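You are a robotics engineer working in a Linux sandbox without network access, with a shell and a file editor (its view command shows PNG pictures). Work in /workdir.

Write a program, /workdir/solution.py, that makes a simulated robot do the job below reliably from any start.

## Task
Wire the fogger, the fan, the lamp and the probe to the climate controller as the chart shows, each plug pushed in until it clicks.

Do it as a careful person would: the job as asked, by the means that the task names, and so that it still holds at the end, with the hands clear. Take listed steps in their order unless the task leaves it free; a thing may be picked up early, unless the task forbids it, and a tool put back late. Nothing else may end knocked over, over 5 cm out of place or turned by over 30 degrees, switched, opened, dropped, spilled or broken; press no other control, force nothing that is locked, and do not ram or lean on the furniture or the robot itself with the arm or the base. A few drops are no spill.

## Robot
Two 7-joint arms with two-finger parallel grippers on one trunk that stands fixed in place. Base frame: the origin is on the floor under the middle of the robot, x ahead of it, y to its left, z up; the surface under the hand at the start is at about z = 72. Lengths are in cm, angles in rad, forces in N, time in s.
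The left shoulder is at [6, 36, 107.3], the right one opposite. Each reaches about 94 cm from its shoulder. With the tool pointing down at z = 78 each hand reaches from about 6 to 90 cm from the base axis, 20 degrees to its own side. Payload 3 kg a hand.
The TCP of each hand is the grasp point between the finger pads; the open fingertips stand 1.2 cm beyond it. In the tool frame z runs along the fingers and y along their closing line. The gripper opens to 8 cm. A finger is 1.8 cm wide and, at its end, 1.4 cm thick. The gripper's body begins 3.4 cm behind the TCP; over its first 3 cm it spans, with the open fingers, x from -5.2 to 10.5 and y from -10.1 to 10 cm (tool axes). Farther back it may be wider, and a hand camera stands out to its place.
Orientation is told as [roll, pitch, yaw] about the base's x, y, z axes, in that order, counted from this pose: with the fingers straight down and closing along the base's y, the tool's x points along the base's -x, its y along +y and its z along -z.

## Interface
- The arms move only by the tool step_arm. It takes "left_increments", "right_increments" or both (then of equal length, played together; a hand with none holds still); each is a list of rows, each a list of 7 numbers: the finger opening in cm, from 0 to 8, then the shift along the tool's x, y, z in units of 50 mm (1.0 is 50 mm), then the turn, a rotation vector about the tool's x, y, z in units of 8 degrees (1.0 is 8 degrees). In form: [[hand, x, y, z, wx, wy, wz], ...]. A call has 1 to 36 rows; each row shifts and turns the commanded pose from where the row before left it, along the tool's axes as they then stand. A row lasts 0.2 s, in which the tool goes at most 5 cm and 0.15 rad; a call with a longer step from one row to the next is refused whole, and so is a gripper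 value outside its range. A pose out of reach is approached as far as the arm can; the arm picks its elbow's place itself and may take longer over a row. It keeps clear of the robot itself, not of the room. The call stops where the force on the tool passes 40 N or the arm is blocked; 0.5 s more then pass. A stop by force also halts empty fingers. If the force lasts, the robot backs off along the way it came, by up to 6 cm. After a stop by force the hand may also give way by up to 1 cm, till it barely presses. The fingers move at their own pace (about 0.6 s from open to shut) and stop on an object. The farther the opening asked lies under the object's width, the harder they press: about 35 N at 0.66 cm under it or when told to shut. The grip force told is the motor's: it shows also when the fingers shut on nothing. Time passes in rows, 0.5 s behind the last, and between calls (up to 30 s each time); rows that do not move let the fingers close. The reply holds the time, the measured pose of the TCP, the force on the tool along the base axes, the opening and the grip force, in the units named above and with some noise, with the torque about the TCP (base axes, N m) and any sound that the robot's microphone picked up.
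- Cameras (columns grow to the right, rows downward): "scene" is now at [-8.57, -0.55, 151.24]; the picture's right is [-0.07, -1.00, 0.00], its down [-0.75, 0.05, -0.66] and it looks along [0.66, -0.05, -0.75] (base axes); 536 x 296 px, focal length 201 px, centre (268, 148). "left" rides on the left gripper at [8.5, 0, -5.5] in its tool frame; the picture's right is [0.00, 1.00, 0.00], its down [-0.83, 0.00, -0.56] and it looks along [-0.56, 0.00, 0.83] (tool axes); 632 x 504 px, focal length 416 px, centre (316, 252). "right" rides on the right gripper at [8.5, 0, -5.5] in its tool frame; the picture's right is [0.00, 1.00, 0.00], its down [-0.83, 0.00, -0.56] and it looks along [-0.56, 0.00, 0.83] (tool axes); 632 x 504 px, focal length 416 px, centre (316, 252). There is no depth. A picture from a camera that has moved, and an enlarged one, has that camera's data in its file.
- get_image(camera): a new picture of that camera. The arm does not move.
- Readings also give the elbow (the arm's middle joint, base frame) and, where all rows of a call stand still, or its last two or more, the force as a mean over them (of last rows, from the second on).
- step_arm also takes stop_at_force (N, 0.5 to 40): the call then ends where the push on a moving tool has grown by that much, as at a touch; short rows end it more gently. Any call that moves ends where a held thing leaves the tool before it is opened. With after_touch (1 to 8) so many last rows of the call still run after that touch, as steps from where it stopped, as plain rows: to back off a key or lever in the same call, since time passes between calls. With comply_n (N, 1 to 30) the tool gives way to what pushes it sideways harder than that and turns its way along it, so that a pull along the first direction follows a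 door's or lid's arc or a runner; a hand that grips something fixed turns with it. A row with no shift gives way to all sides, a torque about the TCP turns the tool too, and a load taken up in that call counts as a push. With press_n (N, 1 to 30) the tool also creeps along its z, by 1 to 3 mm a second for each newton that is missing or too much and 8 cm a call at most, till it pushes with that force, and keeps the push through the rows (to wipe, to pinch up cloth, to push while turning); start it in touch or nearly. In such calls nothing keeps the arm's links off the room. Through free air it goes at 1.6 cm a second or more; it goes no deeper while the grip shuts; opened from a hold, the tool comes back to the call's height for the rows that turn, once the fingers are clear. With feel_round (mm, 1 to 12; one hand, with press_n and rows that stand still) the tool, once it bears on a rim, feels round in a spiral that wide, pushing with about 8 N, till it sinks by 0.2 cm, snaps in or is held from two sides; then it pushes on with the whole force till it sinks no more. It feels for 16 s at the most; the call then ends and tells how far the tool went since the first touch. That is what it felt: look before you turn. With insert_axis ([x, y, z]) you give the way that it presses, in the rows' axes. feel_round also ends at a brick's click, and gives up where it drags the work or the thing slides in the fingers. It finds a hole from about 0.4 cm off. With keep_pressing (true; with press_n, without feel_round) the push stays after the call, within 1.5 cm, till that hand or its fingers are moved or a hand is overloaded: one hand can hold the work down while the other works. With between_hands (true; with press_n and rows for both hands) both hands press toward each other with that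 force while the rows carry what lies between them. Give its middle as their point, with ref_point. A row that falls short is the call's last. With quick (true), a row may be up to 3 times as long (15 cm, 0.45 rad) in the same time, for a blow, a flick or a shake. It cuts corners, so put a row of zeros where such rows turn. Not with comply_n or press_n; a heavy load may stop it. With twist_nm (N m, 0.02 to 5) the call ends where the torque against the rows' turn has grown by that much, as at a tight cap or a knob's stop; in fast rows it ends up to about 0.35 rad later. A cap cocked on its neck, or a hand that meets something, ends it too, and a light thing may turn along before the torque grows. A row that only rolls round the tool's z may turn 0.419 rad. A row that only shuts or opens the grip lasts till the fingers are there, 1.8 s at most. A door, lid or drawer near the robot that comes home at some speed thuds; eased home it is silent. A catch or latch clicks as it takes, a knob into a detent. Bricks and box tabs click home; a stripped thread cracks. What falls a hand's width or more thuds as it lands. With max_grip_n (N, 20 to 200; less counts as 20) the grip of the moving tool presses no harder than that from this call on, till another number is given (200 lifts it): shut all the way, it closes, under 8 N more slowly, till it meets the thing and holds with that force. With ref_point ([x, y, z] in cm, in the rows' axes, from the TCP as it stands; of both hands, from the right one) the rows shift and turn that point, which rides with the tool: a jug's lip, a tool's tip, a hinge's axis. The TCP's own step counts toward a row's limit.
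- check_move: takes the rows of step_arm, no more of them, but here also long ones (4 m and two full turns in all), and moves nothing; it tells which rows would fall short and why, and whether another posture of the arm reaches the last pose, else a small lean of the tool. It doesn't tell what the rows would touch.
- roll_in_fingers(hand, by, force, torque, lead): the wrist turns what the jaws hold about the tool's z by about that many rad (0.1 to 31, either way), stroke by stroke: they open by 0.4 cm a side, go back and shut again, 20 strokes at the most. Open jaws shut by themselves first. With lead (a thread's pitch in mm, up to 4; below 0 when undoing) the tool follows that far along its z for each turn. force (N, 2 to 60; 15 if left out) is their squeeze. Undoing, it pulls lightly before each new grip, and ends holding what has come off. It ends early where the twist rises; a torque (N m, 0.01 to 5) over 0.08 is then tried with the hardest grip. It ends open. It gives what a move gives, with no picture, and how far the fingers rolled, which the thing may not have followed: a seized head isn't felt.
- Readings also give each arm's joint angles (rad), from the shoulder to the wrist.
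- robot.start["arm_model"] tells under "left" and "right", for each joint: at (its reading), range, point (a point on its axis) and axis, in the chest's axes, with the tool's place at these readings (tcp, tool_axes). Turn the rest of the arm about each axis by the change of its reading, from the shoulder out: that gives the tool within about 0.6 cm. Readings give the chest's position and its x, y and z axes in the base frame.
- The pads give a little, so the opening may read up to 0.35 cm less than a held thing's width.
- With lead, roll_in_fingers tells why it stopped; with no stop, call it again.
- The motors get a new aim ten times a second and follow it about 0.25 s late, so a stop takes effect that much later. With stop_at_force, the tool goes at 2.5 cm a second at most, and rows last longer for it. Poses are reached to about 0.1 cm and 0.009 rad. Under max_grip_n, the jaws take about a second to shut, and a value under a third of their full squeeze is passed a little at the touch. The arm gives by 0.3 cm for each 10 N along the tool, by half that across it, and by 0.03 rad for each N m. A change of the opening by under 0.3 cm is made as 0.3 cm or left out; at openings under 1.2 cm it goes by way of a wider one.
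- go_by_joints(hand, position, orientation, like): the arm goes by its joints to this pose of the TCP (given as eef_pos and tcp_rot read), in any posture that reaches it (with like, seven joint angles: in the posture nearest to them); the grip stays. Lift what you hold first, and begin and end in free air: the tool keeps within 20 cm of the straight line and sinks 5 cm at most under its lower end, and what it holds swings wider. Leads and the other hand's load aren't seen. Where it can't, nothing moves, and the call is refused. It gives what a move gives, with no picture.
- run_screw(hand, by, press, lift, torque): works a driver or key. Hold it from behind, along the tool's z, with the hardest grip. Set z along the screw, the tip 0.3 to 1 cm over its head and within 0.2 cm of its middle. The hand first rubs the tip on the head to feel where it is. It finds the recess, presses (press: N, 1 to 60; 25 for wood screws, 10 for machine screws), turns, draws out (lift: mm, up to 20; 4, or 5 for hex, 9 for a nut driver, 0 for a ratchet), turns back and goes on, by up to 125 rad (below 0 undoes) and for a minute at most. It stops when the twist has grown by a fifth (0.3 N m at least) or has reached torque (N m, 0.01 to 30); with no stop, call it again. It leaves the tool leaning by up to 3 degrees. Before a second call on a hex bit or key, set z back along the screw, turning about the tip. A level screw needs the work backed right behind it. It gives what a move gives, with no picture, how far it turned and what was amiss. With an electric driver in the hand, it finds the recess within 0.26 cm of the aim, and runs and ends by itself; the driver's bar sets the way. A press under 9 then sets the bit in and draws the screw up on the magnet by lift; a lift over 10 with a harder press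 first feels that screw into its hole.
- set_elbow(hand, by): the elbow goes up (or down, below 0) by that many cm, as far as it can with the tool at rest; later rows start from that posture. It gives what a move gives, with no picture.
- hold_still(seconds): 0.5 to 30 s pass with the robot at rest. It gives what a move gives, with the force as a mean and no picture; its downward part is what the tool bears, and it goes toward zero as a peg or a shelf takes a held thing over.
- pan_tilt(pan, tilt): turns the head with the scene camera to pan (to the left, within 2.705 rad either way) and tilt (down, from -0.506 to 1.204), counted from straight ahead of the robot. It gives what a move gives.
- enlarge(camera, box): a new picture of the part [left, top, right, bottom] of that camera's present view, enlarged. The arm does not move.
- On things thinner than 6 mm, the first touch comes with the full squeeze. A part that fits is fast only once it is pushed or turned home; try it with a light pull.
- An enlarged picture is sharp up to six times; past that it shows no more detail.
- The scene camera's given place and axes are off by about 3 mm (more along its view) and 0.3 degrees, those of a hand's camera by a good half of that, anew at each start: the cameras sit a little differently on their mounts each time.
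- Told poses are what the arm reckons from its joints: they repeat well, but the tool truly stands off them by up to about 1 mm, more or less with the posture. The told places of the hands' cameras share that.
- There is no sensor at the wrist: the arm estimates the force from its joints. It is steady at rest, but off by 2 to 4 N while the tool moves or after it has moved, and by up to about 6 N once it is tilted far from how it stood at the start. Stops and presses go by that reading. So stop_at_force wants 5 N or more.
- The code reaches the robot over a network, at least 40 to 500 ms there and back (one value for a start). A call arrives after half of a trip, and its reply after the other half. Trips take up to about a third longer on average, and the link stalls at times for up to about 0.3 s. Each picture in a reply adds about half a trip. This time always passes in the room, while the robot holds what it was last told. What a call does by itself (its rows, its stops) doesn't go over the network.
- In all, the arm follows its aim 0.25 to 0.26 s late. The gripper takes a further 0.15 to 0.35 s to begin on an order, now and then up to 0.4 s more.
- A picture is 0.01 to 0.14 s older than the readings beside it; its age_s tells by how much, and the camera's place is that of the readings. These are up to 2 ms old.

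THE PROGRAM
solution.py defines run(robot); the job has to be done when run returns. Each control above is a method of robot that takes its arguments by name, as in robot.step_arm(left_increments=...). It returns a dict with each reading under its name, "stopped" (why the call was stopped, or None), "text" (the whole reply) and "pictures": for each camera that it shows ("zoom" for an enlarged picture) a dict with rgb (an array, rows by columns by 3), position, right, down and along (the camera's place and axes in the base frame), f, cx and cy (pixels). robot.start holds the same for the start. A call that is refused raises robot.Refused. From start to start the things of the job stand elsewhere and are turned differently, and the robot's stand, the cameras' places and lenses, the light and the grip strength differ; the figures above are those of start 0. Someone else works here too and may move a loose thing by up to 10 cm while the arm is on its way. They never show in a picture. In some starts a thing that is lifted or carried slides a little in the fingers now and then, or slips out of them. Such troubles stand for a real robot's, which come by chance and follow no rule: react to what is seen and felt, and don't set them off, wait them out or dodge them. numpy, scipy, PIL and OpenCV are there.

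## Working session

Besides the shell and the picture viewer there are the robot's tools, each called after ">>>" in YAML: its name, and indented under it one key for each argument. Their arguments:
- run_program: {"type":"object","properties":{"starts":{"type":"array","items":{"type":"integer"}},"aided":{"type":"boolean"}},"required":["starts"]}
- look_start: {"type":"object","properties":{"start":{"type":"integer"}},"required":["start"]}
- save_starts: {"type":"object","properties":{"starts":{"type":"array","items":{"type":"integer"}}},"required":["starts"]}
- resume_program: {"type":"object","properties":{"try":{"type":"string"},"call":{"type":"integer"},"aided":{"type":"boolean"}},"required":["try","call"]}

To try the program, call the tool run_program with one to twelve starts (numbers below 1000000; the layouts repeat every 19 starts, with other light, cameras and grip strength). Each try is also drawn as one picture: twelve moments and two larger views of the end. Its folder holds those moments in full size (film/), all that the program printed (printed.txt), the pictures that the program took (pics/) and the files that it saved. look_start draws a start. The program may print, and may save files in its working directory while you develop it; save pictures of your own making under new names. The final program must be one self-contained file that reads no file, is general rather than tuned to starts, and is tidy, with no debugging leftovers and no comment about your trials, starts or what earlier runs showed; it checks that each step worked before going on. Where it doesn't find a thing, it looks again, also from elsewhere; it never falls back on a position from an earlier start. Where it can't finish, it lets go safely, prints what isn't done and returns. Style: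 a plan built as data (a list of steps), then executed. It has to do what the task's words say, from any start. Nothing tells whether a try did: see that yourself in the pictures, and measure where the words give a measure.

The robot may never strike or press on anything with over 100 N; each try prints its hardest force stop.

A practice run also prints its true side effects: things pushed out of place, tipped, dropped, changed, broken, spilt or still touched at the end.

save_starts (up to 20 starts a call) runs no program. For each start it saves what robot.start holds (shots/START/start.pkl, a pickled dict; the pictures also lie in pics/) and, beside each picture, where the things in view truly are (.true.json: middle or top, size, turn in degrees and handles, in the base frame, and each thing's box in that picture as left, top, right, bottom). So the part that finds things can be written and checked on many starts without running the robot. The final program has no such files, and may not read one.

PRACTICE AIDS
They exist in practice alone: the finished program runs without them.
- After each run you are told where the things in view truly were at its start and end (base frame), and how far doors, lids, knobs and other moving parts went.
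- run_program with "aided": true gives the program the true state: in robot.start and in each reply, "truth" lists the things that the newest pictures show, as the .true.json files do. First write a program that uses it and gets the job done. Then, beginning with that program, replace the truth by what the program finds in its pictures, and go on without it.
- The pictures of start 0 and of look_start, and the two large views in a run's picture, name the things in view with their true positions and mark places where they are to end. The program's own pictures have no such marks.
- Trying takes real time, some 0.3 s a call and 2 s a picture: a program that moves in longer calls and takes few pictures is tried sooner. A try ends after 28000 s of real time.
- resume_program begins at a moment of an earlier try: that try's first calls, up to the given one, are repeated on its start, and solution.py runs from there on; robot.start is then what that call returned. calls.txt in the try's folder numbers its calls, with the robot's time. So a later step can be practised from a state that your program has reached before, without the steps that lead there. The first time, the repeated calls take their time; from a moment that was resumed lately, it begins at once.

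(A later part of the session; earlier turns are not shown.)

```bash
    # -- handling plugs

    def pick(self, end, plug, grasp):
        """Take a lying plug and lift it."""
        rig, hand = self.rig, end.hand
        rig.openings[hand] = grasp.opening
        self.travel(hand, shifted(grasp.pose, UP * 7))
        seen = min(lying_plugs(rig.look(hand), end.colour), default=None,
                   key=lambda other: np.linalg.norm(other.middle - plug.middle))
        if seen is None or np.linalg.norm(seen.middle - plug.middle) > 1.0 or abs(wrap(seen.heading - plug.heading)) > 20:
            raise Setback(f"{end} is no longer where it was")
        pose = shifted(grasp.pose, (seen.middle - plug.middle) * [1, 1, 0])
        pose[3] += np.clip(wrap(seen.heading - plug.heading), -5, 5) * grasp.straight
        rig.move(hand, shifted(pose, UP * 1.8), step=1.3)
        if rig.move(hand, pose, step=0.5, touch=6) and rig.pose(hand)[2] > pose[2] + 0.5:
            raise Setback(f"the fingers met something beside {end}")
        pose = rig.pose(hand)
        self.held[hand] = seen.relative(pose[:3], tool_axes(pose))
        rig.grip(hand, 0.0)
        if rig.width(hand) < 1.6:
            along = np.sign(seen.axes[:, 0] @ ahead(pose[3])) * ahead(pose[3])
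            middle = pose[:3] * [1, 1, 0] + along * ((seen.middle - pose[:3]) @ along) + UP * HALF_WIDTH
            aligned = Plug(end.colour, middle, turn(np.degrees(np.arctan2(along[1], along[0]))))
            self.held[hand] = aligned.relative(pose[:3], tool_axes(pose))
        if not 1.0 < rig.width(hand) < 3.6:
            raise Setback(f"the fingers missed {end}")
        rig.move(hand, shifted(pose, UP * 4.5), step=1.2)
        self.measure_held(hand)

    def fit_to_plug_in(self, hand):
        """Whether the plug sits squarely in the fingers and stands out far enough."""
        plug = self.held[hand].carried(np.zeros(3), turn(0, 0, PLUGGING_TILT) @ FLIP)
        skew, _, tilt = angles(plug.axes)
        return (self.rig.width(hand) < 1.55 and abs(skew) < 6 and -7 < tilt < 4
                and 2.0 < plug.along(HALF_LENGTH)[0] < 3.3 and plug.middle[2] > -1.65)

    def tether(self, end):
        """The point that the lead's other end is fixed to and how far the plug may go from it."""
        others = [other for other in self.ends if other.colour == end.colour and other is not end]
        if not others:
            return PROBE_OUTLET, PROBE_TETHER
        if others[0].seated:
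            y = SOCKET_Y[others[0].socket]
            return np.array([-4.0, y]), abs(y - SOCKET_Y[end.socket]) + 6
        return None

    def lay_down(self, end, plug):
        """Lay the held plug in the open, pointing outward, and let go."""
        rig, hand, side = self.rig, end.hand, SIDE[end.hand]
        pose = rig.pose(hand)
        held = self.held[hand].carried(np.zeros(3), tool_axes(pose))
        swing = wrap(85 * side - held.heading)
        heading = side * np.clip(100 + wrap(side * (pose[3] + swing) - 100), 20, 165 if pose[5] > 25 else 210)
        offset = turn(heading - pose[3]) @ held.middle
        opening = min(8.0, rig.width(hand) + 1.3)
        rest = Table([other for other in self.table.plugs if other is not plug], None, self.seated)
        for spot in free_places(self.table, plug, hand, self.tether(end))[:150]:
            goal = np.r_[spot - offset[:2], max(HALF_WIDTH - offset[2], tip_depth(pose[5]) + 0.1), heading, 0, pose[5]]
            if rest.admits(goal, opening) and rig.can_reach(hand, shifted(goal, UP * 4), goal):
                break
        else:
            raise Setback(f"there is no room to lay down {end}")
        self.travel(hand, shifted(goal, UP * 4), step=1.8, touch=14 if self.tether(end) else None)
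        rig.move(hand, shifted(goal, UP * 1.2), step=1.0)
        rig.move(hand, goal, step=0.5, touch=6)
        rig.grip(hand, opening)
        self.held[hand] = None
        self.withdraw(hand)

    def rake(self, end, plug):
        """Draw a plug that is too near the faces to be gripped out with shut fingertips."""
        rig, hand = self.rig, end.hand
        for pose, pull in rakes(self.table, plug)[:12]:
            above, drawn = shifted(pose, UP * 3), shifted(pose, [-pull, 0, 0])
            if rig.can_reach(hand, shifted(above, [-4, 0, 3]), above, pose, drawn):
                break
        else:
            raise Setback(f"{end} cannot be got at")
        rig.openings[hand] = 0.0
        self.travel(hand, shifted(above, [-2, 0, 0]))
        rig.move(hand, above, step=0.5, touch=6)
        pose[0] = min(pose[0], rig.pose(hand)[0])
        rig.move(hand, pose, step=0.5, touch=5)
        pose = rig.pose(hand)
        rig.move(hand, shifted(pose, [-pull, 0, 0]), step=0.5, touch=14)
        self.withdraw(hand)

    def best_grasp(self, end, plug):
        for grasp in grasps(self.table, plug, end.hand)[:10]:
            if self.rig.can_reach(end.hand, shifted(grasp.pose, UP * 7), grasp.pose):
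                return grasp
        return None

    def in_the_way(self, end, plug):
        """Whether the leads that go in before this plug would cover it or bar the hand from it."""
        earlier = self.ends[:self.ends.index(end)]
        for colour in {other.colour for other in earlier} - {end.colour}:
            ys = [SOCKET_Y[other.socket] for other in earlier if other.colour == colour]
            if plug.middle[0] > -14.5 and min(ys) - 4 < plug.middle[1] < max(ys) + 4:
                return True
        later = Table([plug], self.table.cords, earlier)
        return not any(grasp.straight for grasp in grasps(later, plug, end.hand))

    def make_room(self, hand):
        """Move the plugs that lie close to the devices into the open, the outermost first."""
        ends = [end for end in self.ends if end.hand == hand]
        tries = {end: 0 for end in ends}
        while True:
            self.survey(hand)
            lying = [(end, self.on_table(end)) for end in ends if tries[end] < 4]
            lying = [(end, plug) for end, plug in lying if plug and self.in_the_way(end, plug)]
            if not lying:
                return
            end, plug = min(lying, key=lambda pair: pair[1].middle[0])
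            tries[end] += 1
            self.attempt(hand, self.move_out, end, plug)

    def move_out(self, end, plug):
        grasp = self.best_grasp(end, plug)
        if grasp:
            self.pick(end, plug, grasp)
            self.lay_down(end, plug)
        else:
            self.rake(end, plug)

    def plugging_pose(self, end, socket, gap, roll):
        """The hand's pose that puts the held pin in line with the socket, its tip a gap before it."""
        held = self.held[end.hand]
        level = turn(0, 0, PLUGGING_TILT) @ FLIP
        skew, _, tilt = angles(level @ held.axes)
        pose = np.array([0, 0, 0, -skew, roll, PLUGGING_TILT - tilt])
        return shifted(pose, socket - [gap, 0, 0] - tool_axes(pose) @ held.tip)

    def choose_roll(self, end, socket):
        """The pin is round: rolling the hand about it keeps the wrist off its stop and the elbow in."""
        side = SIDE[end.hand]
        out = side * self.rig.in_base(socket)[1]
        for roll in (0, 8) if out < 22 else (15, 8, 0) if out < 43 else (0, -8, 8, -15):
            stand, near, home = (self.plugging_pose(end, socket, gap, side * roll) for gap in (4.5, 0.5, -1.5))
            if self.rig.can_reach(end.hand, shifted(stand, UP * 2), near, home):
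                return side * roll
        raise Setback(f"the {end.socket} socket is out of reach")

    def plug_in(self, end, plug):
        """Carry the held plug to its socket and push it in till it clicks."""
        rig, hand = self.rig, end.hand
        socket = end.home.along(HALF_LENGTH)
        roll = self.choose_roll(end, socket)
        for spiral in (3, 5, 7):
            stand = shifted(self.plugging_pose(end, socket, 4.5, roll), UP * 2)
            self.travel(hand, stand, step=1.8, touch=14 if self.tether(end) else None)
            view = rig.look(hand)
            ring, quality = fit_ring(rig.look_at(hand, view, socket, 1.8), socket)
            if quality > 0.5 and np.linalg.norm(ring - end.home.along(HALF_LENGTH)) < 1.2:
                socket = ring
            self.measure_held(hand, view)
            if not self.fit_to_plug_in(hand):
                return self.lay_down(end, plug)
            near = self.plugging_pose(end, socket, 0.5, roll)
            rig.move(hand, shifted(near, [-1, 0, 0]), near, step=1.0)
            rig.settle(hand, near)
            click = rig.press(hand, ahead(0), 22, spiral)
            if not click and rig.pose(hand)[0] - near[0] > 0.8:
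                click = rig.press(hand, ahead(0), 30)
            if click:
                return self.let_go(end)
            rig.move(hand, shifted(rig.pose(hand), [-3, 0, 0]), step=0.7)
        raise Setback(f"{end} did not click")

    def let_go(self, end):
        """Leave a plug that has clicked, and see that it stays."""
        rig, hand = self.rig, end.hand
        rig.grip(hand, 2.6)
        self.held[hand] = None
        pose = rig.pose(hand)
        rig.move(hand, shifted(pose, [-1, 0, 2.5]), shifted(pose, [-4.5, 0, 7]), step=1.3)
        end.seated = self.is_home(end, rig.look(hand))
        self.withdraw(hand)

    def connect(self, end):
        for _ in range(10):
            if end.seated:
                return
            self.attempt(end.hand, self.try_connecting, end)

    def try_connecting(self, end):
        plug = self.locate(end)
        grasp = self.best_grasp(end, plug)
        if grasp is None:
            return self.rake(end, plug)
        self.pick(end, plug, grasp)
        if self.fit_to_plug_in(end.hand):
            self.plug_in(end, plug)
        else:
            self.lay_down(end, plug)

    def inspect(self):
        """Look at every plug once more and put back any that has come out."""
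        for _ in range(3):
            for hand in SIDE:
                self.rig.openings[hand] = 8.0
                self.rig.move(hand, self.lookout(hand))
                view = self.rig.look(hand)
                for end in self.ends:
                    if end.hand == hand and end.seated:
                        end.seated = self.is_home(end, self.rig.look_at(hand, view, end.home.middle, 4))
            if len(self.seated) == len(self.ends):
                return
            for end in self.ends:
                self.connect(end)

    def attempt(self, hand, action, *arguments):
        try:
            action(*arguments)
        except Setback as setback:
            print("Trying again:", setback)
            self.recover(hand)


def run(robot):
    job = Job(robot)
    try:
        for step, *arguments in job.plan():
            step(*arguments)
    except Setback as setback:
        print("Giving up:", setback)
    for end in job.ends:
        if not end.seated:
            print(f"Not done: {end} is not plugged in.")
E
cat > tmp/t1.py <<'E'
import sys,time; sys.path.insert(0,'tmp'); sys.path.insert(0,'dev')
from surv import *
import main as M
rows={}
for i in range(19):
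    S=survey(i);o=np.array([0,0,72.]);t=time.time()
    R=M.socket_rings(M.View(S['L1'],o,np.eye(3)))+M.socket_rings(M.View(S['R1'],o,np.eye(3)))
    org,h=M.fit_row(R);rows[i]=(org,h);o=np.r_[org,72];A=M.turn(h)
    T=[x for x in truth(i) if 'plug' in x['name']];out=[]
    for tag in('L0','R0'):
        v=M.View(S[tag],o,A)
        for c in v.masks:
            for p in M.lying_plugs(v,c):
                X=o+A@p.middle;m=[x for x in T if x['name'].startswith(c) and np.linalg.norm(X-x['centre'])<2]
                if m: out.append('%s %.2f %.1f %d'%(c[0],p.quality,np.linalg.norm((X-m[0]['centre'])[:2]),M.wrap(p.heading+h-90-m[0]['yaw'])))
                else: out.append('%s? %.2f %s'%(c[0],p.quality,X[:2].round()))
    print(i,len(R),org.round(1),'%.1f'%h,'|'.join(out),'%.1fs'%(time.time()-t))
pickle.dump(rows,open('tmp/rows.pkl','wb'))
E
python3 tmp/t1.py
```

```text
0 7 [73.7 22.9] -0.1 b 1.00 0.3 0|r 1.00 0.3 0|g 1.00 0.4 0|y 1.00 0.2 0|b 1.00 0.1 0|r 1.00 0.2 0|y 0.92 0.2 2 0.3s
1 7 [63.7 23.1] 0.1 b 1.00 0.2 0|r 1.00 0.2 0|g 1.00 0.2 0|y 0.99 0.3 0|b 1.00 0.3 0|r 1.00 0.3 1|y 1.00 0.3 0 0.3s
2 7 [68.5 18. ] -0.3 b 1.00 0.2 0|r 1.00 0.3 0|g 1.00 0.1 0|y 0.97 0.1 0|b 1.00 0.3 0|r 1.00 0.4 0|y 1.00 0.2 0 0.3s
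3 7 [68.5 23.3] 0.2 b 1.00 0.3 0|r 1.00 0.3 0|g 1.00 0.1 0|y 1.00 0.4 0|b 1.00 0.2 0|r 0.83 0.2 -1|y 1.00 0.1 0 0.3s
4 6 [68.2  8.4] 0.0 b 1.00 0.4 0|r 1.00 0.4 0|g 1.00 0.2 0|y 0.91 0.3 1|b 1.00 0.1 0|r 1.00 0.2 0|y 1.00 0.2 0 0.3s
5 7 [68.8 27.9] -0.3 b 1.00 0.2 0|r? 1.00 [41. 52.]|g 1.00 0.4 -1|y 1.00 0.1 0|b 1.00 0.3 0|r? 1.00 [ 54. -17.]|y 0.99 0.2 0 0.2s
6 7 [63.2 22.9] 0.2 b 1.00 0.3 0|r 0.99 0.3 0|g 1.00 0.4 0|y 1.00 0.3 0|b 1.00 0.2 0|r? 1.00 [ 44. -34.]|y 1.00 0.2 -1 0.2s
7 7 [73.2 13.1] 0.7 b 0.93 0.1 2|r 1.00 0.3 0|g 1.00 0.4 0|y 0.96 0.1 0|b 1.00 0.3 1|r 1.00 0.2 0|y 1.00 0.3 1 0.3s
8 7 [63.4 13.1] -0.0 b 1.00 0.1 0|r 1.00 0.1 0|g 1.00 0.3 0|y 0.92 0.1 0|b 1.00 0.2 0|r 1.00 0.2 1|y 1.00 0.1 0|y? 0.38 [49.  0.] 0.3s
9 7 [63.6 27.9] -0.5 b 0.95 0.3 -2|r 1.00 0.5 1|r? 0.68 [36.  6.]|g 0.78 0.5 2|y 1.00 0.3 0|b 1.00 0.3 0|y 1.00 0.3 0 0.6s
10 7 [63.9 12.6] -0.5 b 1.00 0.4 0|r 1.00 0.3 1|g 1.00 0.5 0|y 1.00 0.3 0|b 1.00 0.1 -1|r 1.00 0.1 0|y 1.00 0.1 0 0.5s
11 7 [63.4 13. ] 0.1 b 0.96 0.2 1|r 1.00 0.2 -1|g 0.53 1.4 -170|y 0.94 0.2 0|b 1.00 0.2 0|r 0.99 0.1 0|y 1.00 0.2 0 0.2s
12 7 [63.5 13. ] -0.1 b 1.00 0.1 0|r 1.00 0.1 0|g 1.00 0.2 0|y 1.00 0.1 0|r 1.00 0.3 0|y 1.00 0.1 0 0.3s
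13 7 [63.3 18. ] 0.1 b? 1.00 [41. 30.]|r? 0.95 [47. 34.]|g 1.00 0.4 0|y 1.00 0.2 0|b 0.68 0.2 0|r? 0.51 [ 36. -32.]|r 0.42 1.6 -166|y 1.00 0.2 1 0.4s
14 7 [73.6 33.3] -0.3 b 1.00 0.5 0|r 0.56 0.2 167|g 1.00 0.4 -1|y 1.00 0.4 0|b 0.94 0.2 0|r? 0.93 [ 49. -12.]|y 1.00 0.3 0 0.2s
15 7 [63.7 23.3] 0.3 b 0.94 0.3 0|r 1.00 0.3 0|g 1.00 0.2 -1|y 0.97 0.3 1|b? 1.00 [ 55. -27.]|r? 1.00 [ 47. -35.]|y 0.97 0.7 2 0.3s
16 7 [69.1 27.8] -0.5 b 0.88 0.3 0|r 1.00 0.2 0|g 1.00 0.4 0|y 0.99 0.4 0|b 1.00 0.2 0|r 0.97 0.2 0|y 1.00 0.2 1 0.3s
17 7 [68.7 18.2] 0.0 b 1.00 0.4 0|r 1.00 0.5 -1|g 1.00 0.2 0|y 0.98 0.3 0|b 1.00 0.2 0|r 1.00 0.2 0|y 1.00 0.2 0 0.2s
18 7 [68.6 12.8] -0.3 b 1.00 0.3 0|r 0.98 0.2 0|g 1.00 0.4 0|y 0.93 0.3 0|b 0.82 0.3 1|r 1.00 0.3 1|y 0.99 0.2 2 0.3s
```

```bash
cd /workdir; ls; ls dev tmp runs | head -100
```

```text
dev
pics
runs
shots
solution.py
start0
tmp
dev:
e1.py
e2.py
e3.py
e4.py
e5.py
e6.py
kin.py
lib0.py
lib1.py
main.py

runs:
002_start1
003_start0
004_start0
004_start1
004_start2
004_start3
004_start4
004_start5
004_start6
004_start7
004_start8
004_start9
005_start10
005_start11
005_start12
005_start13
005_start14
005_start15
005_start16
005_start17
005_start18
006_start17
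007_start0
008_start14
009_start14
009_start4

tmp:
a.png
c1.py
h0.png
h12.png
h15.png
h3.png
h6.png
h9.png
k2.py
m1.py
m2.py
m3.py
mont.py
mont2.py
rows.pkl
sc0.png
sc12.png
sc18.png
sc6.png
show.py
surv.py
t1.py
w.py
w2.py
```

```bash
cd /workdir; sed -n 1,420p dev/main.py
```

```text
"""Wire the fogger, the fan, the lamp and the probe to the climate controller.

Lengths are in cm and angles in degrees.  Work is planned in the bench frame: its origin lies on
the table under the middle of the controller's face, x runs into the faces, y to the left, z up.
A pose is (x, y, z, heading, roll, tilt).  A hand's heading is the side that its camera is on,
and tilt leans the fingers that way; a plug's heading is the way that its pin points.
"""
from dataclasses import dataclass
from itertools import product

import cv2
import numpy as np
from scipy.ndimage import map_coordinates
from scipy.spatial.transform import Rotation

# The wiring chart: lead, port of the controller, device.  The probe's lead is fixed to it.
CHART = [("blue", "FOG", "fogger"), ("red", "FAN", "fan"), ("yellow", "LIGHT", "lamp"),
         ("green", "PROBE", None)]

# The equipment: y of each socket, and solids as (x from, x to, y from, y to, height).
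TABLE_Z = 72.0
SOCKET_Y = {"PROBE": 7.5, "FOG": 2.5, "LIGHT": -2.5, "FAN": -7.5,
            "fogger": -40.0, "lamp": -52.0, "fan": -64.0}
SOCKET_Z, RING_RADIUS = 4.0, 0.9
PROBE_OUTLET = np.array([0.0, -20.0])
PROBE_TETHER = 33.0
SIDE_WALL_Y = -104.0
SOLIDS = [
    (0, 7, -10.5, 10.5, 11.0),                                                  # controller
    (0, 6, -22.6, -17.4, 6.0), (2.5, 5, -21.2, -18.8, 12.0),                    # probe
    (0, 8, -44.3, -35.7, 7.0), (0.5, 8, -43.5, -36.5, 13.3), (2.8, 5.2, -41.2, -38.8, 16.3),  # fogger
    (0, 7, -55.8, -48.2, 7.0), (2.4, 5, -57.0, -47.0, 18.3),                    # lamp
    (0, 7, -68.3, -59.7, 7.0), (1.6, 5, -68.4, -59.6, 15.9),                    # fan
    (5, 25, -56.0, -10.5, 37.0), (7, 25, -10.5, 6.0, 37.0),                     # room for the chart
]

# A plug, about the middle of its body.
HALF_LENGTH, HALF_WIDTH, EDGE_RADIUS = 1.45, 0.7, 0.25
SLEEVE_END, SLEEVE_RADIUS = -2.55, 0.42
PIN_LENGTH = {"blue": 1.0, "red": 1.0, "yellow": 1.0, "green": 1.4}
CORD_HEIGHT = 0.45

# Pins go in level with the hand at this tilt: its camera then passes over the devices.
PLUGGING_TILT = 45.0
SIDE = {"left": 1, "right": -1}
UP = np.array([0.0, 0.0, 1.0])
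FLIP = np.diag([1.0, -1.0, -1.0])


class Setback(Exception):
    """A step did not work as meant and has to be tried afresh."""


# ---------------------------------------------------------------------------------- geometry

def turn(heading, roll=0.0, tilt=0.0):
    return Rotation.from_euler("ZXY", [heading, roll, -tilt], degrees=True).as_matrix()


def angles(matrix, near=0.0):
    heading, roll, dip = Rotation.from_matrix(matrix).as_euler("ZXY", degrees=True)
    return np.array([near + wrap(heading - near), roll, -dip])


def wrap(angle):
    return (angle + 180.0) % 360.0 - 180.0


def ahead(heading):
    return turn(heading)[:, 0]


def tool_axes(pose):
    return turn(*pose[3:]) @ FLIP


def shifted(pose, shift):
    return np.r_[pose[:3] + shift, pose[3:]]


def between(start, end, step=1.0, swing=7.0):
    """Evenly spaced poses after start, up to end."""
    change = end - start
    count = int(np.ceil(max(np.linalg.norm(change[:3]) / step, np.abs(change[3:]).sum() / swing, 1)))
    return [start + change * k / count for k in range(1, count + 1)]


def block(xs, ys, zs, step):
    """Points on the surface of a box."""
    axes = [np.linspace(a, b, int(np.ceil(abs(b - a) / step)) + 1) for a, b in (xs, ys, zs)]
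    grid = np.stack(np.meshgrid(*axes, indexing="ij"), -1)
    inner = np.zeros(grid.shape[:3], bool)
    inner[1:-1, 1:-1, 1:-1] = True
    return grid[~inner]


PALM = np.vstack([
    block((-2, 2), (-10.2, 10.2), (-10, -3.4), 0.8),
    block((-5.2, -3), (-2, 2), (-8.4, -4.6), 0.5),
    block((-1.25, 1.25), (-1.4, 1.4), (-2.5, 0), 0.6) @ turn(0, 0, 34).T + [8.5, 0, -5.5],
    block((-4.4, 4.4), (-4.4, 4.4), (-24, -10.7), 2.2)])
FINGER = np.vstack([block((-0.9, 0.9), (0, 1.4), (-0.8, 1.2), 0.25),
                    block((-1.1, 1.1), (0.2, 2.8), (-3.4, -1.6), 0.5)])


def finger_points(opening):
    finger = FINGER + [0, opening / 2, 0]
    return np.vstack([finger, finger * [1, -1, 1]])


def tip_depth(tilt):
    """How far the lowest edge of the fingertips lies under the TCP."""
    return 1.2 * np.cos(np.radians(tilt)) + 0.9 * np.sin(np.radians(tilt))


def rounded_body():
    ways = block((-1, 1), (-1, 1), (-1, 1), 0.25)
    ways /= np.linalg.norm(ways, axis=1, keepdims=True)
    core = np.array([HALF_LENGTH, HALF_WIDTH, HALF_WIDTH]) - EDGE_RADIUS
    return np.vstack([ways[(ways * signs >= 0).all(1)] * EDGE_RADIUS + core * signs
                      for signs in product((-1, 1), repeat=3)])


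BODY = rounded_body()


@dataclass
class Plug:
    colour: str
    middle: np.ndarray
    axes: np.ndarray
    quality: float = 1.0

    @property
    def heading(self):
        return angles(self.axes)[0]

    def along(self, distance):
        return self.middle + distance * self.axes[:, 0]

    @property
    def tip(self):
        return self.along(HALF_LENGTH + PIN_LENGTH[self.colour])

    def carried(self, origin, axes):
        return Plug(self.colour, origin + axes @ self.middle, axes @ self.axes, self.quality)

    def relative(self, origin, axes):
        return self.carried(-axes.T @ origin, axes.T)


@dataclass(eq=False)
class End:
    """One plug of a lead, with the hand that handles it and the socket that it is meant for."""
    colour: str
    hand: str
    socket: str
    seated: bool = False

    def __str__(self):
        return f"the {self.colour} plug for the {self.socket} socket"

    @property
    def home(self):
        return Plug(self.colour, np.array([-HALF_LENGTH, SOCKET_Y[self.socket], SOCKET_Z]), np.eye(3))


# ------------------------------------------------------------------------------------ vision

class View:
    """A picture with its camera in the bench frame."""

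    def __init__(self, picture, origin, axes):
        self.rgb = np.asarray(picture["rgb"], np.float32)
        self.eye = (np.asarray(picture["position"], float) - origin) @ axes
        self.axes = np.array([picture[key] for key in ("right", "down", "along")], float) @ axes
        self.f = picture["f"]
        self.centre = np.array([picture["cx"], picture["cy"]]) - 0.5
        red, green, blue = cv2.split(cv2.GaussianBlur(self.rgb, (0, 0), 0.7))
        warm, cool = np.log((red + 8) / (green + 8)), np.log((blue + 8) / (green + 8))
        self.masks = {"blue": (cool > 0.25) & (warm < -0.2) & (blue > 55),
                      "red": (warm > 0.52) & (red > 55),
                      "green": (warm < -0.25) & (cool < -0.15) & (green > 45),
                      "yellow": (cool < -0.6) & (np.abs(warm - 0.1) < 0.2) & (green > 75)}
        self.contrast = {"blue": blue - red, "red": red - green, "green": green - red,
                         "yellow": (red + green) / 2 - blue, "ring": blue}

    def project(self, points):
        local = (points - self.eye) @ self.axes.T
        return self.centre + self.f * local[..., :2] / np.maximum(local[..., 2:], 1e-3)

    def scale(self, point):
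        """Pixels per cm at a point."""
        return self.f / ((point - self.eye) @ self.axes[2])

    def at_height(self, pixel, z):
        ray = np.r_[(np.asarray(pixel) - self.centre) / self.f, 1.0] @ self.axes
        return self.eye + ray * (z - self.eye[2]) / min(ray[2], -1e-3)

    def shows(self, pixels, border=2):
        return ((pixels > border) & (pixels < np.array(self.rgb.shape[1::-1]) - 1 - border)).all(-1)

    def others(self, colour):
        return np.any([mask for name, mask in self.masks.items() if name != colour], axis=0)


def sample(image, pixels):
    return map_coordinates(image, [pixels[..., 1], pixels[..., 0]], np.float32, order=1, mode="nearest")


def fit_outline(view, contrast, outline, middle, axes, slack, reach):
    """Move a shape till its outline lies where the contrast falls off.

    outline(middle, axes) gives points round the shape in its own axes and which of them count;
    slack holds how far it may be expected to shift along and turn about those axes.
    Returns its middle, its axes and the share of the outline that lies on an edge.
    """
    stiffness = np.diag((0.1 / np.r_[slack[:3], np.radians(slack[3:])]) ** 2)
    offset, quality = np.zeros(6), 0.0
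    for share in (1, 1, 0.6, 0.4, 0.25, 0.15):
        local, usable = outline(middle, axes)
        points = middle + local @ axes.T
        pixels, scale = view.project(points), view.scale(middle)
        usable = usable & view.shows(pixels)
        if scale <= 0 or usable.sum() < 20:
            return middle, axes, 0.0
        normals = (np.roll(pixels, -1, 0) - np.roll(pixels, 1, 0))[:, ::-1] * [1, -1]
        normals /= np.linalg.norm(normals, axis=1, keepdims=True) + 1e-9
        normals *= np.sign((normals * (pixels - pixels.mean(0))).sum())
        span = max(2.5, reach * share * scale)
        steps = np.arange(-span - 1, span + 1.01, 0.5)
        profile = sample(contrast, pixels[:, None] + steps[None, :, None] * normals[:, None])
        fall, steps = profile[:, :-4] - profile[:, 4:], steps[2:-2]
        peak = (fall * np.exp(-0.5 * (steps / span) ** 2)).argmax(1)
        height = fall[np.arange(len(fall)), peak]
        crest = np.clip(fall - 0.6 * height[:, None], 0, None) * (np.abs(steps - steps[peak, None]) <= 2.5)
        miss = (crest @ steps) / (crest.sum(1) + 1e-9) / scale
        found = usable & (height > max(5.0, 0.25 * np.percentile(height[usable], 75)))
        pull = np.stack([((view.project(points + 0.01 * way) - pixels) * normals).sum(1)
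                         for way in axes.T], 1) / (0.01 * scale)
        jacobian = np.hstack([pull, np.cross(local, pull)])
        step, tolerance = np.zeros(6), max(0.015, 0.5 / scale)
        for loose in (12, 6, 3, 1.5, 1):
            weight = found / (1 + ((miss - jacobian @ step) / (loose * tolerance)) ** 2)
            normal = jacobian.T * weight * (0.03 / tolerance) ** 2
            step = np.linalg.solve(normal @ jacobian + stiffness, normal @ miss - stiffness @ offset)
        offset += step
        middle, axes = middle + axes @ step[:3], axes @ Rotation.from_rotvec(step[3:]).as_matrix()
        quality = (found & (np.abs(miss - jacobian @ step) < 2.5 * tolerance)).sum() / usable.sum()
    return middle, axes, quality


def fit_plug(view, guess, slack, reach=0.5):
    hidden = cv2.dilate(view.others(guess.colour).astype(np.uint8), np.ones((5, 5), np.uint8))

    def outline(middle, axes):
        pixels = view.project(middle + BODY @ axes.T)
        hull = cv2.convexHull(pixels.astype(np.float32), returnPoints=False)[:, 0]
        hull = np.r_[hull, hull[0]]
        length = np.r_[0, np.cumsum(np.linalg.norm(np.diff(pixels[hull], axis=0), axis=1))]
        marks = np.linspace(0, length[-1], 100, endpoint=False)
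        local = np.stack([np.interp(marks, length, BODY[hull, k]) for k in range(3)], 1)
        pixels = view.project(middle + local @ axes.T)
        sleeve = view.project(middle + np.outer(np.linspace(-HALF_LENGTH, SLEEVE_END, 6), axes[:, 0]))
        gap = np.linalg.norm(pixels[:, None] - sleeve, axis=2).min(1) / view.scale(middle)
        return local, (gap > SLEEVE_RADIUS + 0.08) & (sample(hidden, pixels) < 0.5)

    return Plug(guess.colour, *fit_outline(view, view.contrast[guess.colour], outline,
                                           guess.middle, guess.axes, slack, reach))


def likeness(view, plug, evidence=None):
    """Up to 1: how well the plug's colour covers its body and sleeve and stops around it."""
    if evidence is None:
        evidence = view.masks[plug.colour] + 0.5 * view.others(plug.colour)
    body = [(x, y, 0) for x in (-1.1, -0.55, 0, 0.55, 1.1) for y in (-0.45, 0, 0.45)]
    sleeve = [(x, 0, 0) for x in (-1.9, -2.2, -2.5)]
    pin = [(x, y, 0) for x in (2.1, 2.4) for y in (-0.3, 0, 0.3)]
    beside = [(x, y, 0) for x in (-1.2, -0.4, 0.4, 1.2) for y in (-1.3, 1.3)]
    cover = [sample(evidence, view.project(plug.middle + np.array(part) @ plug.axes.T)).mean()
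             for part in (body, sleeve, pin, beside)]
    return float(np.dot(cover, [0.7, 0.3, -0.3, -0.5]))


def lying_plugs(view, colour):
    """The plugs of one colour that lie on the table in this view."""
    mask, others = view.masks[colour], view.others(colour)
    scale = view.scale(view.at_height(view.centre, HALF_WIDTH))
    disc = cv2.getStructuringElement(cv2.MORPH_ELLIPSE, (int(0.8 * scale) | 1,) * 2)
    whole = mask | (cv2.morphologyEx(mask.astype(np.uint8), cv2.MORPH_CLOSE, disc).astype(bool)
                    & cv2.dilate(others.astype(np.uint8), np.ones((3, 3), np.uint8)).astype(bool))
    cores = cv2.distanceTransform(whole.astype(np.uint8), cv2.DIST_L2, 5) > 0.42 * scale
    evidence = (mask + 0.5 * others).astype(np.float32)
    plugs = []
    for centre in cv2.connectedComponentsWithStats(cores.astype(np.uint8))[3][1:]:
        middle = view.at_height(centre, HALF_WIDTH)
        if not (-42 < middle[0] < 8 and -95 < middle[1] < 48) or in_solid(middle):
            continue
        guess = max((Plug(colour, middle + shift * ahead(heading), turn(heading))
                     for heading in range(0, 360, 15) for shift in (-0.5, 0, 0.5)),
                    key=lambda plug: likeness(view, plug, evidence))
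        plug = fit_plug(view, guess, (1, 1, 0.01, 0.1, 0.1, 30))
        plug.quality *= likeness(view, plug, evidence)
        if plug.quality > 0.3:
            plugs.append(plug)
    plugs.sort(key=lambda plug: -plug.quality)
    return [plug for k, plug in enumerate(plugs)
            if all(np.linalg.norm(plug.middle - better.middle) > 2.5 for better in plugs[:k])]


def in_solid(point):
    return any(x0 < point[0] and y0 < point[1] < y1 for x0, _, y0, y1, _ in SOLIDS)


def socket_rings(view):
    """The middles of all pale rings of a socket's size, taken to be at a socket's height."""
    grey = cv2.resize(view.rgb.mean(2), None, fx=2, fy=2, interpolation=cv2.INTER_CUBIC)
    rings = []
    for level in range(60, 215, 12):
        contours, tree = cv2.findContours((grey > level).astype(np.uint8), cv2.RETR_CCOMP, cv2.CHAIN_APPROX_NONE)
        for k, contour in enumerate(contours):
            if tree[0, k, 3] >= 0 or tree[0, k, 2] < 0 or not 40 < len(contour) < 500:
                continue
            centre, size, _ = cv2.fitEllipse(contour)
            area = cv2.contourArea(contour)
            if abs(area - np.pi / 4 * size[0] * size[1]) > 0.03 * area:
                continue
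            middle = view.at_height(np.array(centre) / 2 - 0.25, SOCKET_Z)
            radius = np.ptp(contour[:, 0, 0]) / 4 / view.scale(middle)
            if 0.85 < radius / RING_RADIUS < 1.25 and all(np.linalg.norm(middle - ring) > 1 for ring in rings):
                rings.append(middle)
    return rings


def fit_row(rings):
    """Match rings to the row of sockets: its origin and heading, or None."""
    rings, ys = np.array(rings).reshape(-1, 3)[:, :2], np.array(list(SOCKET_Y.values()))
    best = []
    for first, second, y in product(rings, rings, ys[:4]):
        if first[1] - second[1] > 25:
            left = (first - second) / np.linalg.norm(first - second)
            gaps = np.linalg.norm(first + np.outer(ys - y, left)[:, None] - rings, axis=2)
            pairs = [(ys[k], *rings[gaps[k].argmin()]) for k in range(len(ys)) if gaps[k].min() < 1.2]
            best = max(best, pairs, key=len)
    best = np.array(best).reshape(-1, 3)
    if (best[:, 0] > -20).sum() < 3 or (best[:, 0] < -20).sum() < 2:
        return None
    left, origin = np.polyfit(best[:, 0], best[:, 1:], 1)
    return origin, np.degrees(np.arctan2(-left[0], left[1]))


def fit_ring(view, guess):
    around = np.linspace(0, 2 * np.pi, 80, endpoint=False)
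    circle = RING_RADIUS * np.stack([0 * around, np.cos(around), np.sin(around)], 1)
    starts = [guess + [0, y, z] for y, z in product(np.arange(-0.8, 0.81, 0.1), np.arange(-1.2, 1.21, 0.1))]
    rims = view.project(np.array(starts)[:, None, None] + np.stack([0.75 * circle, 1.2 * circle]))
    inner, outer = sample(view.contrast["ring"], rims).mean(2).T
    middle, _, quality = fit_outline(view, view.contrast["ring"], lambda *_: (circle, np.ones(80, bool)),
                                     starts[(inner - outer).argmax()], np.eye(3), (1, 1, 1, 0.1, 0.1, 0.1), 0.15)
    return middle, quality


# ---------------------------------------------------------------------------------- the table

class Table:
    """Height maps of what stands and lies on the table, to keep the hand clear of it."""
    CELL = 0.1
    CORNER = np.array([-48.0, -100.0])
    SHAPE = (730, 1550)

    def __init__(self, plugs=(), cords=None, seated=()):
        self.plugs, self.cords = list(plugs), cords or {}
        self.fixed = np.zeros(self.SHAPE, np.float32)
        for x0, x1, y0, y1, height in SOLIDS:
            (i0, j0), (i1, j1) = self.cells(np.array([[x0 - 0.45, y0 - 0.6], [x1 + 0.6, y1 + 0.6]]))
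            self.fixed[i0:i1, j0:j1] = np.maximum(self.fixed[i0:i1, j0:j1], height + 0.2)
        for end in seated:
            self.draw(self.fixed, end.home, 0.4)
        self.things = self.fixed.copy()
        for plug in self.plugs:
            self.draw(self.things, plug, 0.25)

    @classmethod
    def cells(cls, points):
        return np.clip(np.round((points[..., :2] - cls.CORNER) / cls.CELL), 0, np.array(cls.SHAPE) - 1).astype(int)

    @classmethod
    def places(cls, mask):
        return np.argwhere(mask) * cls.CELL + cls.CORNER

    @classmethod
    def cords_in(cls, view):
        """For each colour, the cells in which it is seen."""
        rows, columns = np.indices(cls.SHAPE) * cls.CELL + cls.CORNER[:, None, None]
        pixels = view.project(np.dstack([rows, columns, np.full(cls.SHAPE, CORD_HEIGHT / 2)])).astype(np.float32)
        return {colour: (cv2.remap(mask.astype(np.uint8), pixels, None, cv2.INTER_NEAREST) > 0) & (rows < 4)
                for colour, mask in view.masks.items()}

    @classmethod
    def draw(cls, heights, plug, margin):
        nose = HALF_LENGTH + PIN_LENGTH[plug.colour]
        for rear, front, radius in ((SLEEVE_END, 0, SLEEVE_RADIUS), (0, nose, 0.25),
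                                    (-HALF_LENGTH, HALF_LENGTH, HALF_WIDTH)):
            corners = [plug.along(x) + y * (radius + margin) * ahead(plug.heading + 90)
                       for x, y in ((rear - margin, -1), (rear - margin, 1), (front + margin, 1), (front + margin, -1))]
            layer = np.zeros_like(heights)
            cv2.fillConvexPoly(layer, cls.cells(np.array(corners))[:, ::-1].astype(np.int32),
                               float(plug.middle[2] + radius))
            np.maximum(heights, layer, out=heights)

    @classmethod
    def clearance(cls, heights, pose, points):
        """How far points of the tool stay above the map."""
        points = pose[:3] + points @ tool_axes(pose).T
        return (points[:, 2] - heights[tuple(cls.cells(points).T)]).min()

    def admits(self, pose, opening, heights=None):
        heights = self.things if heights is None else heights
        return (self.clearance(heights, pose, PALM) > 0
                and self.clearance(heights, pose, finger_points(opening)) > -0.02)
```

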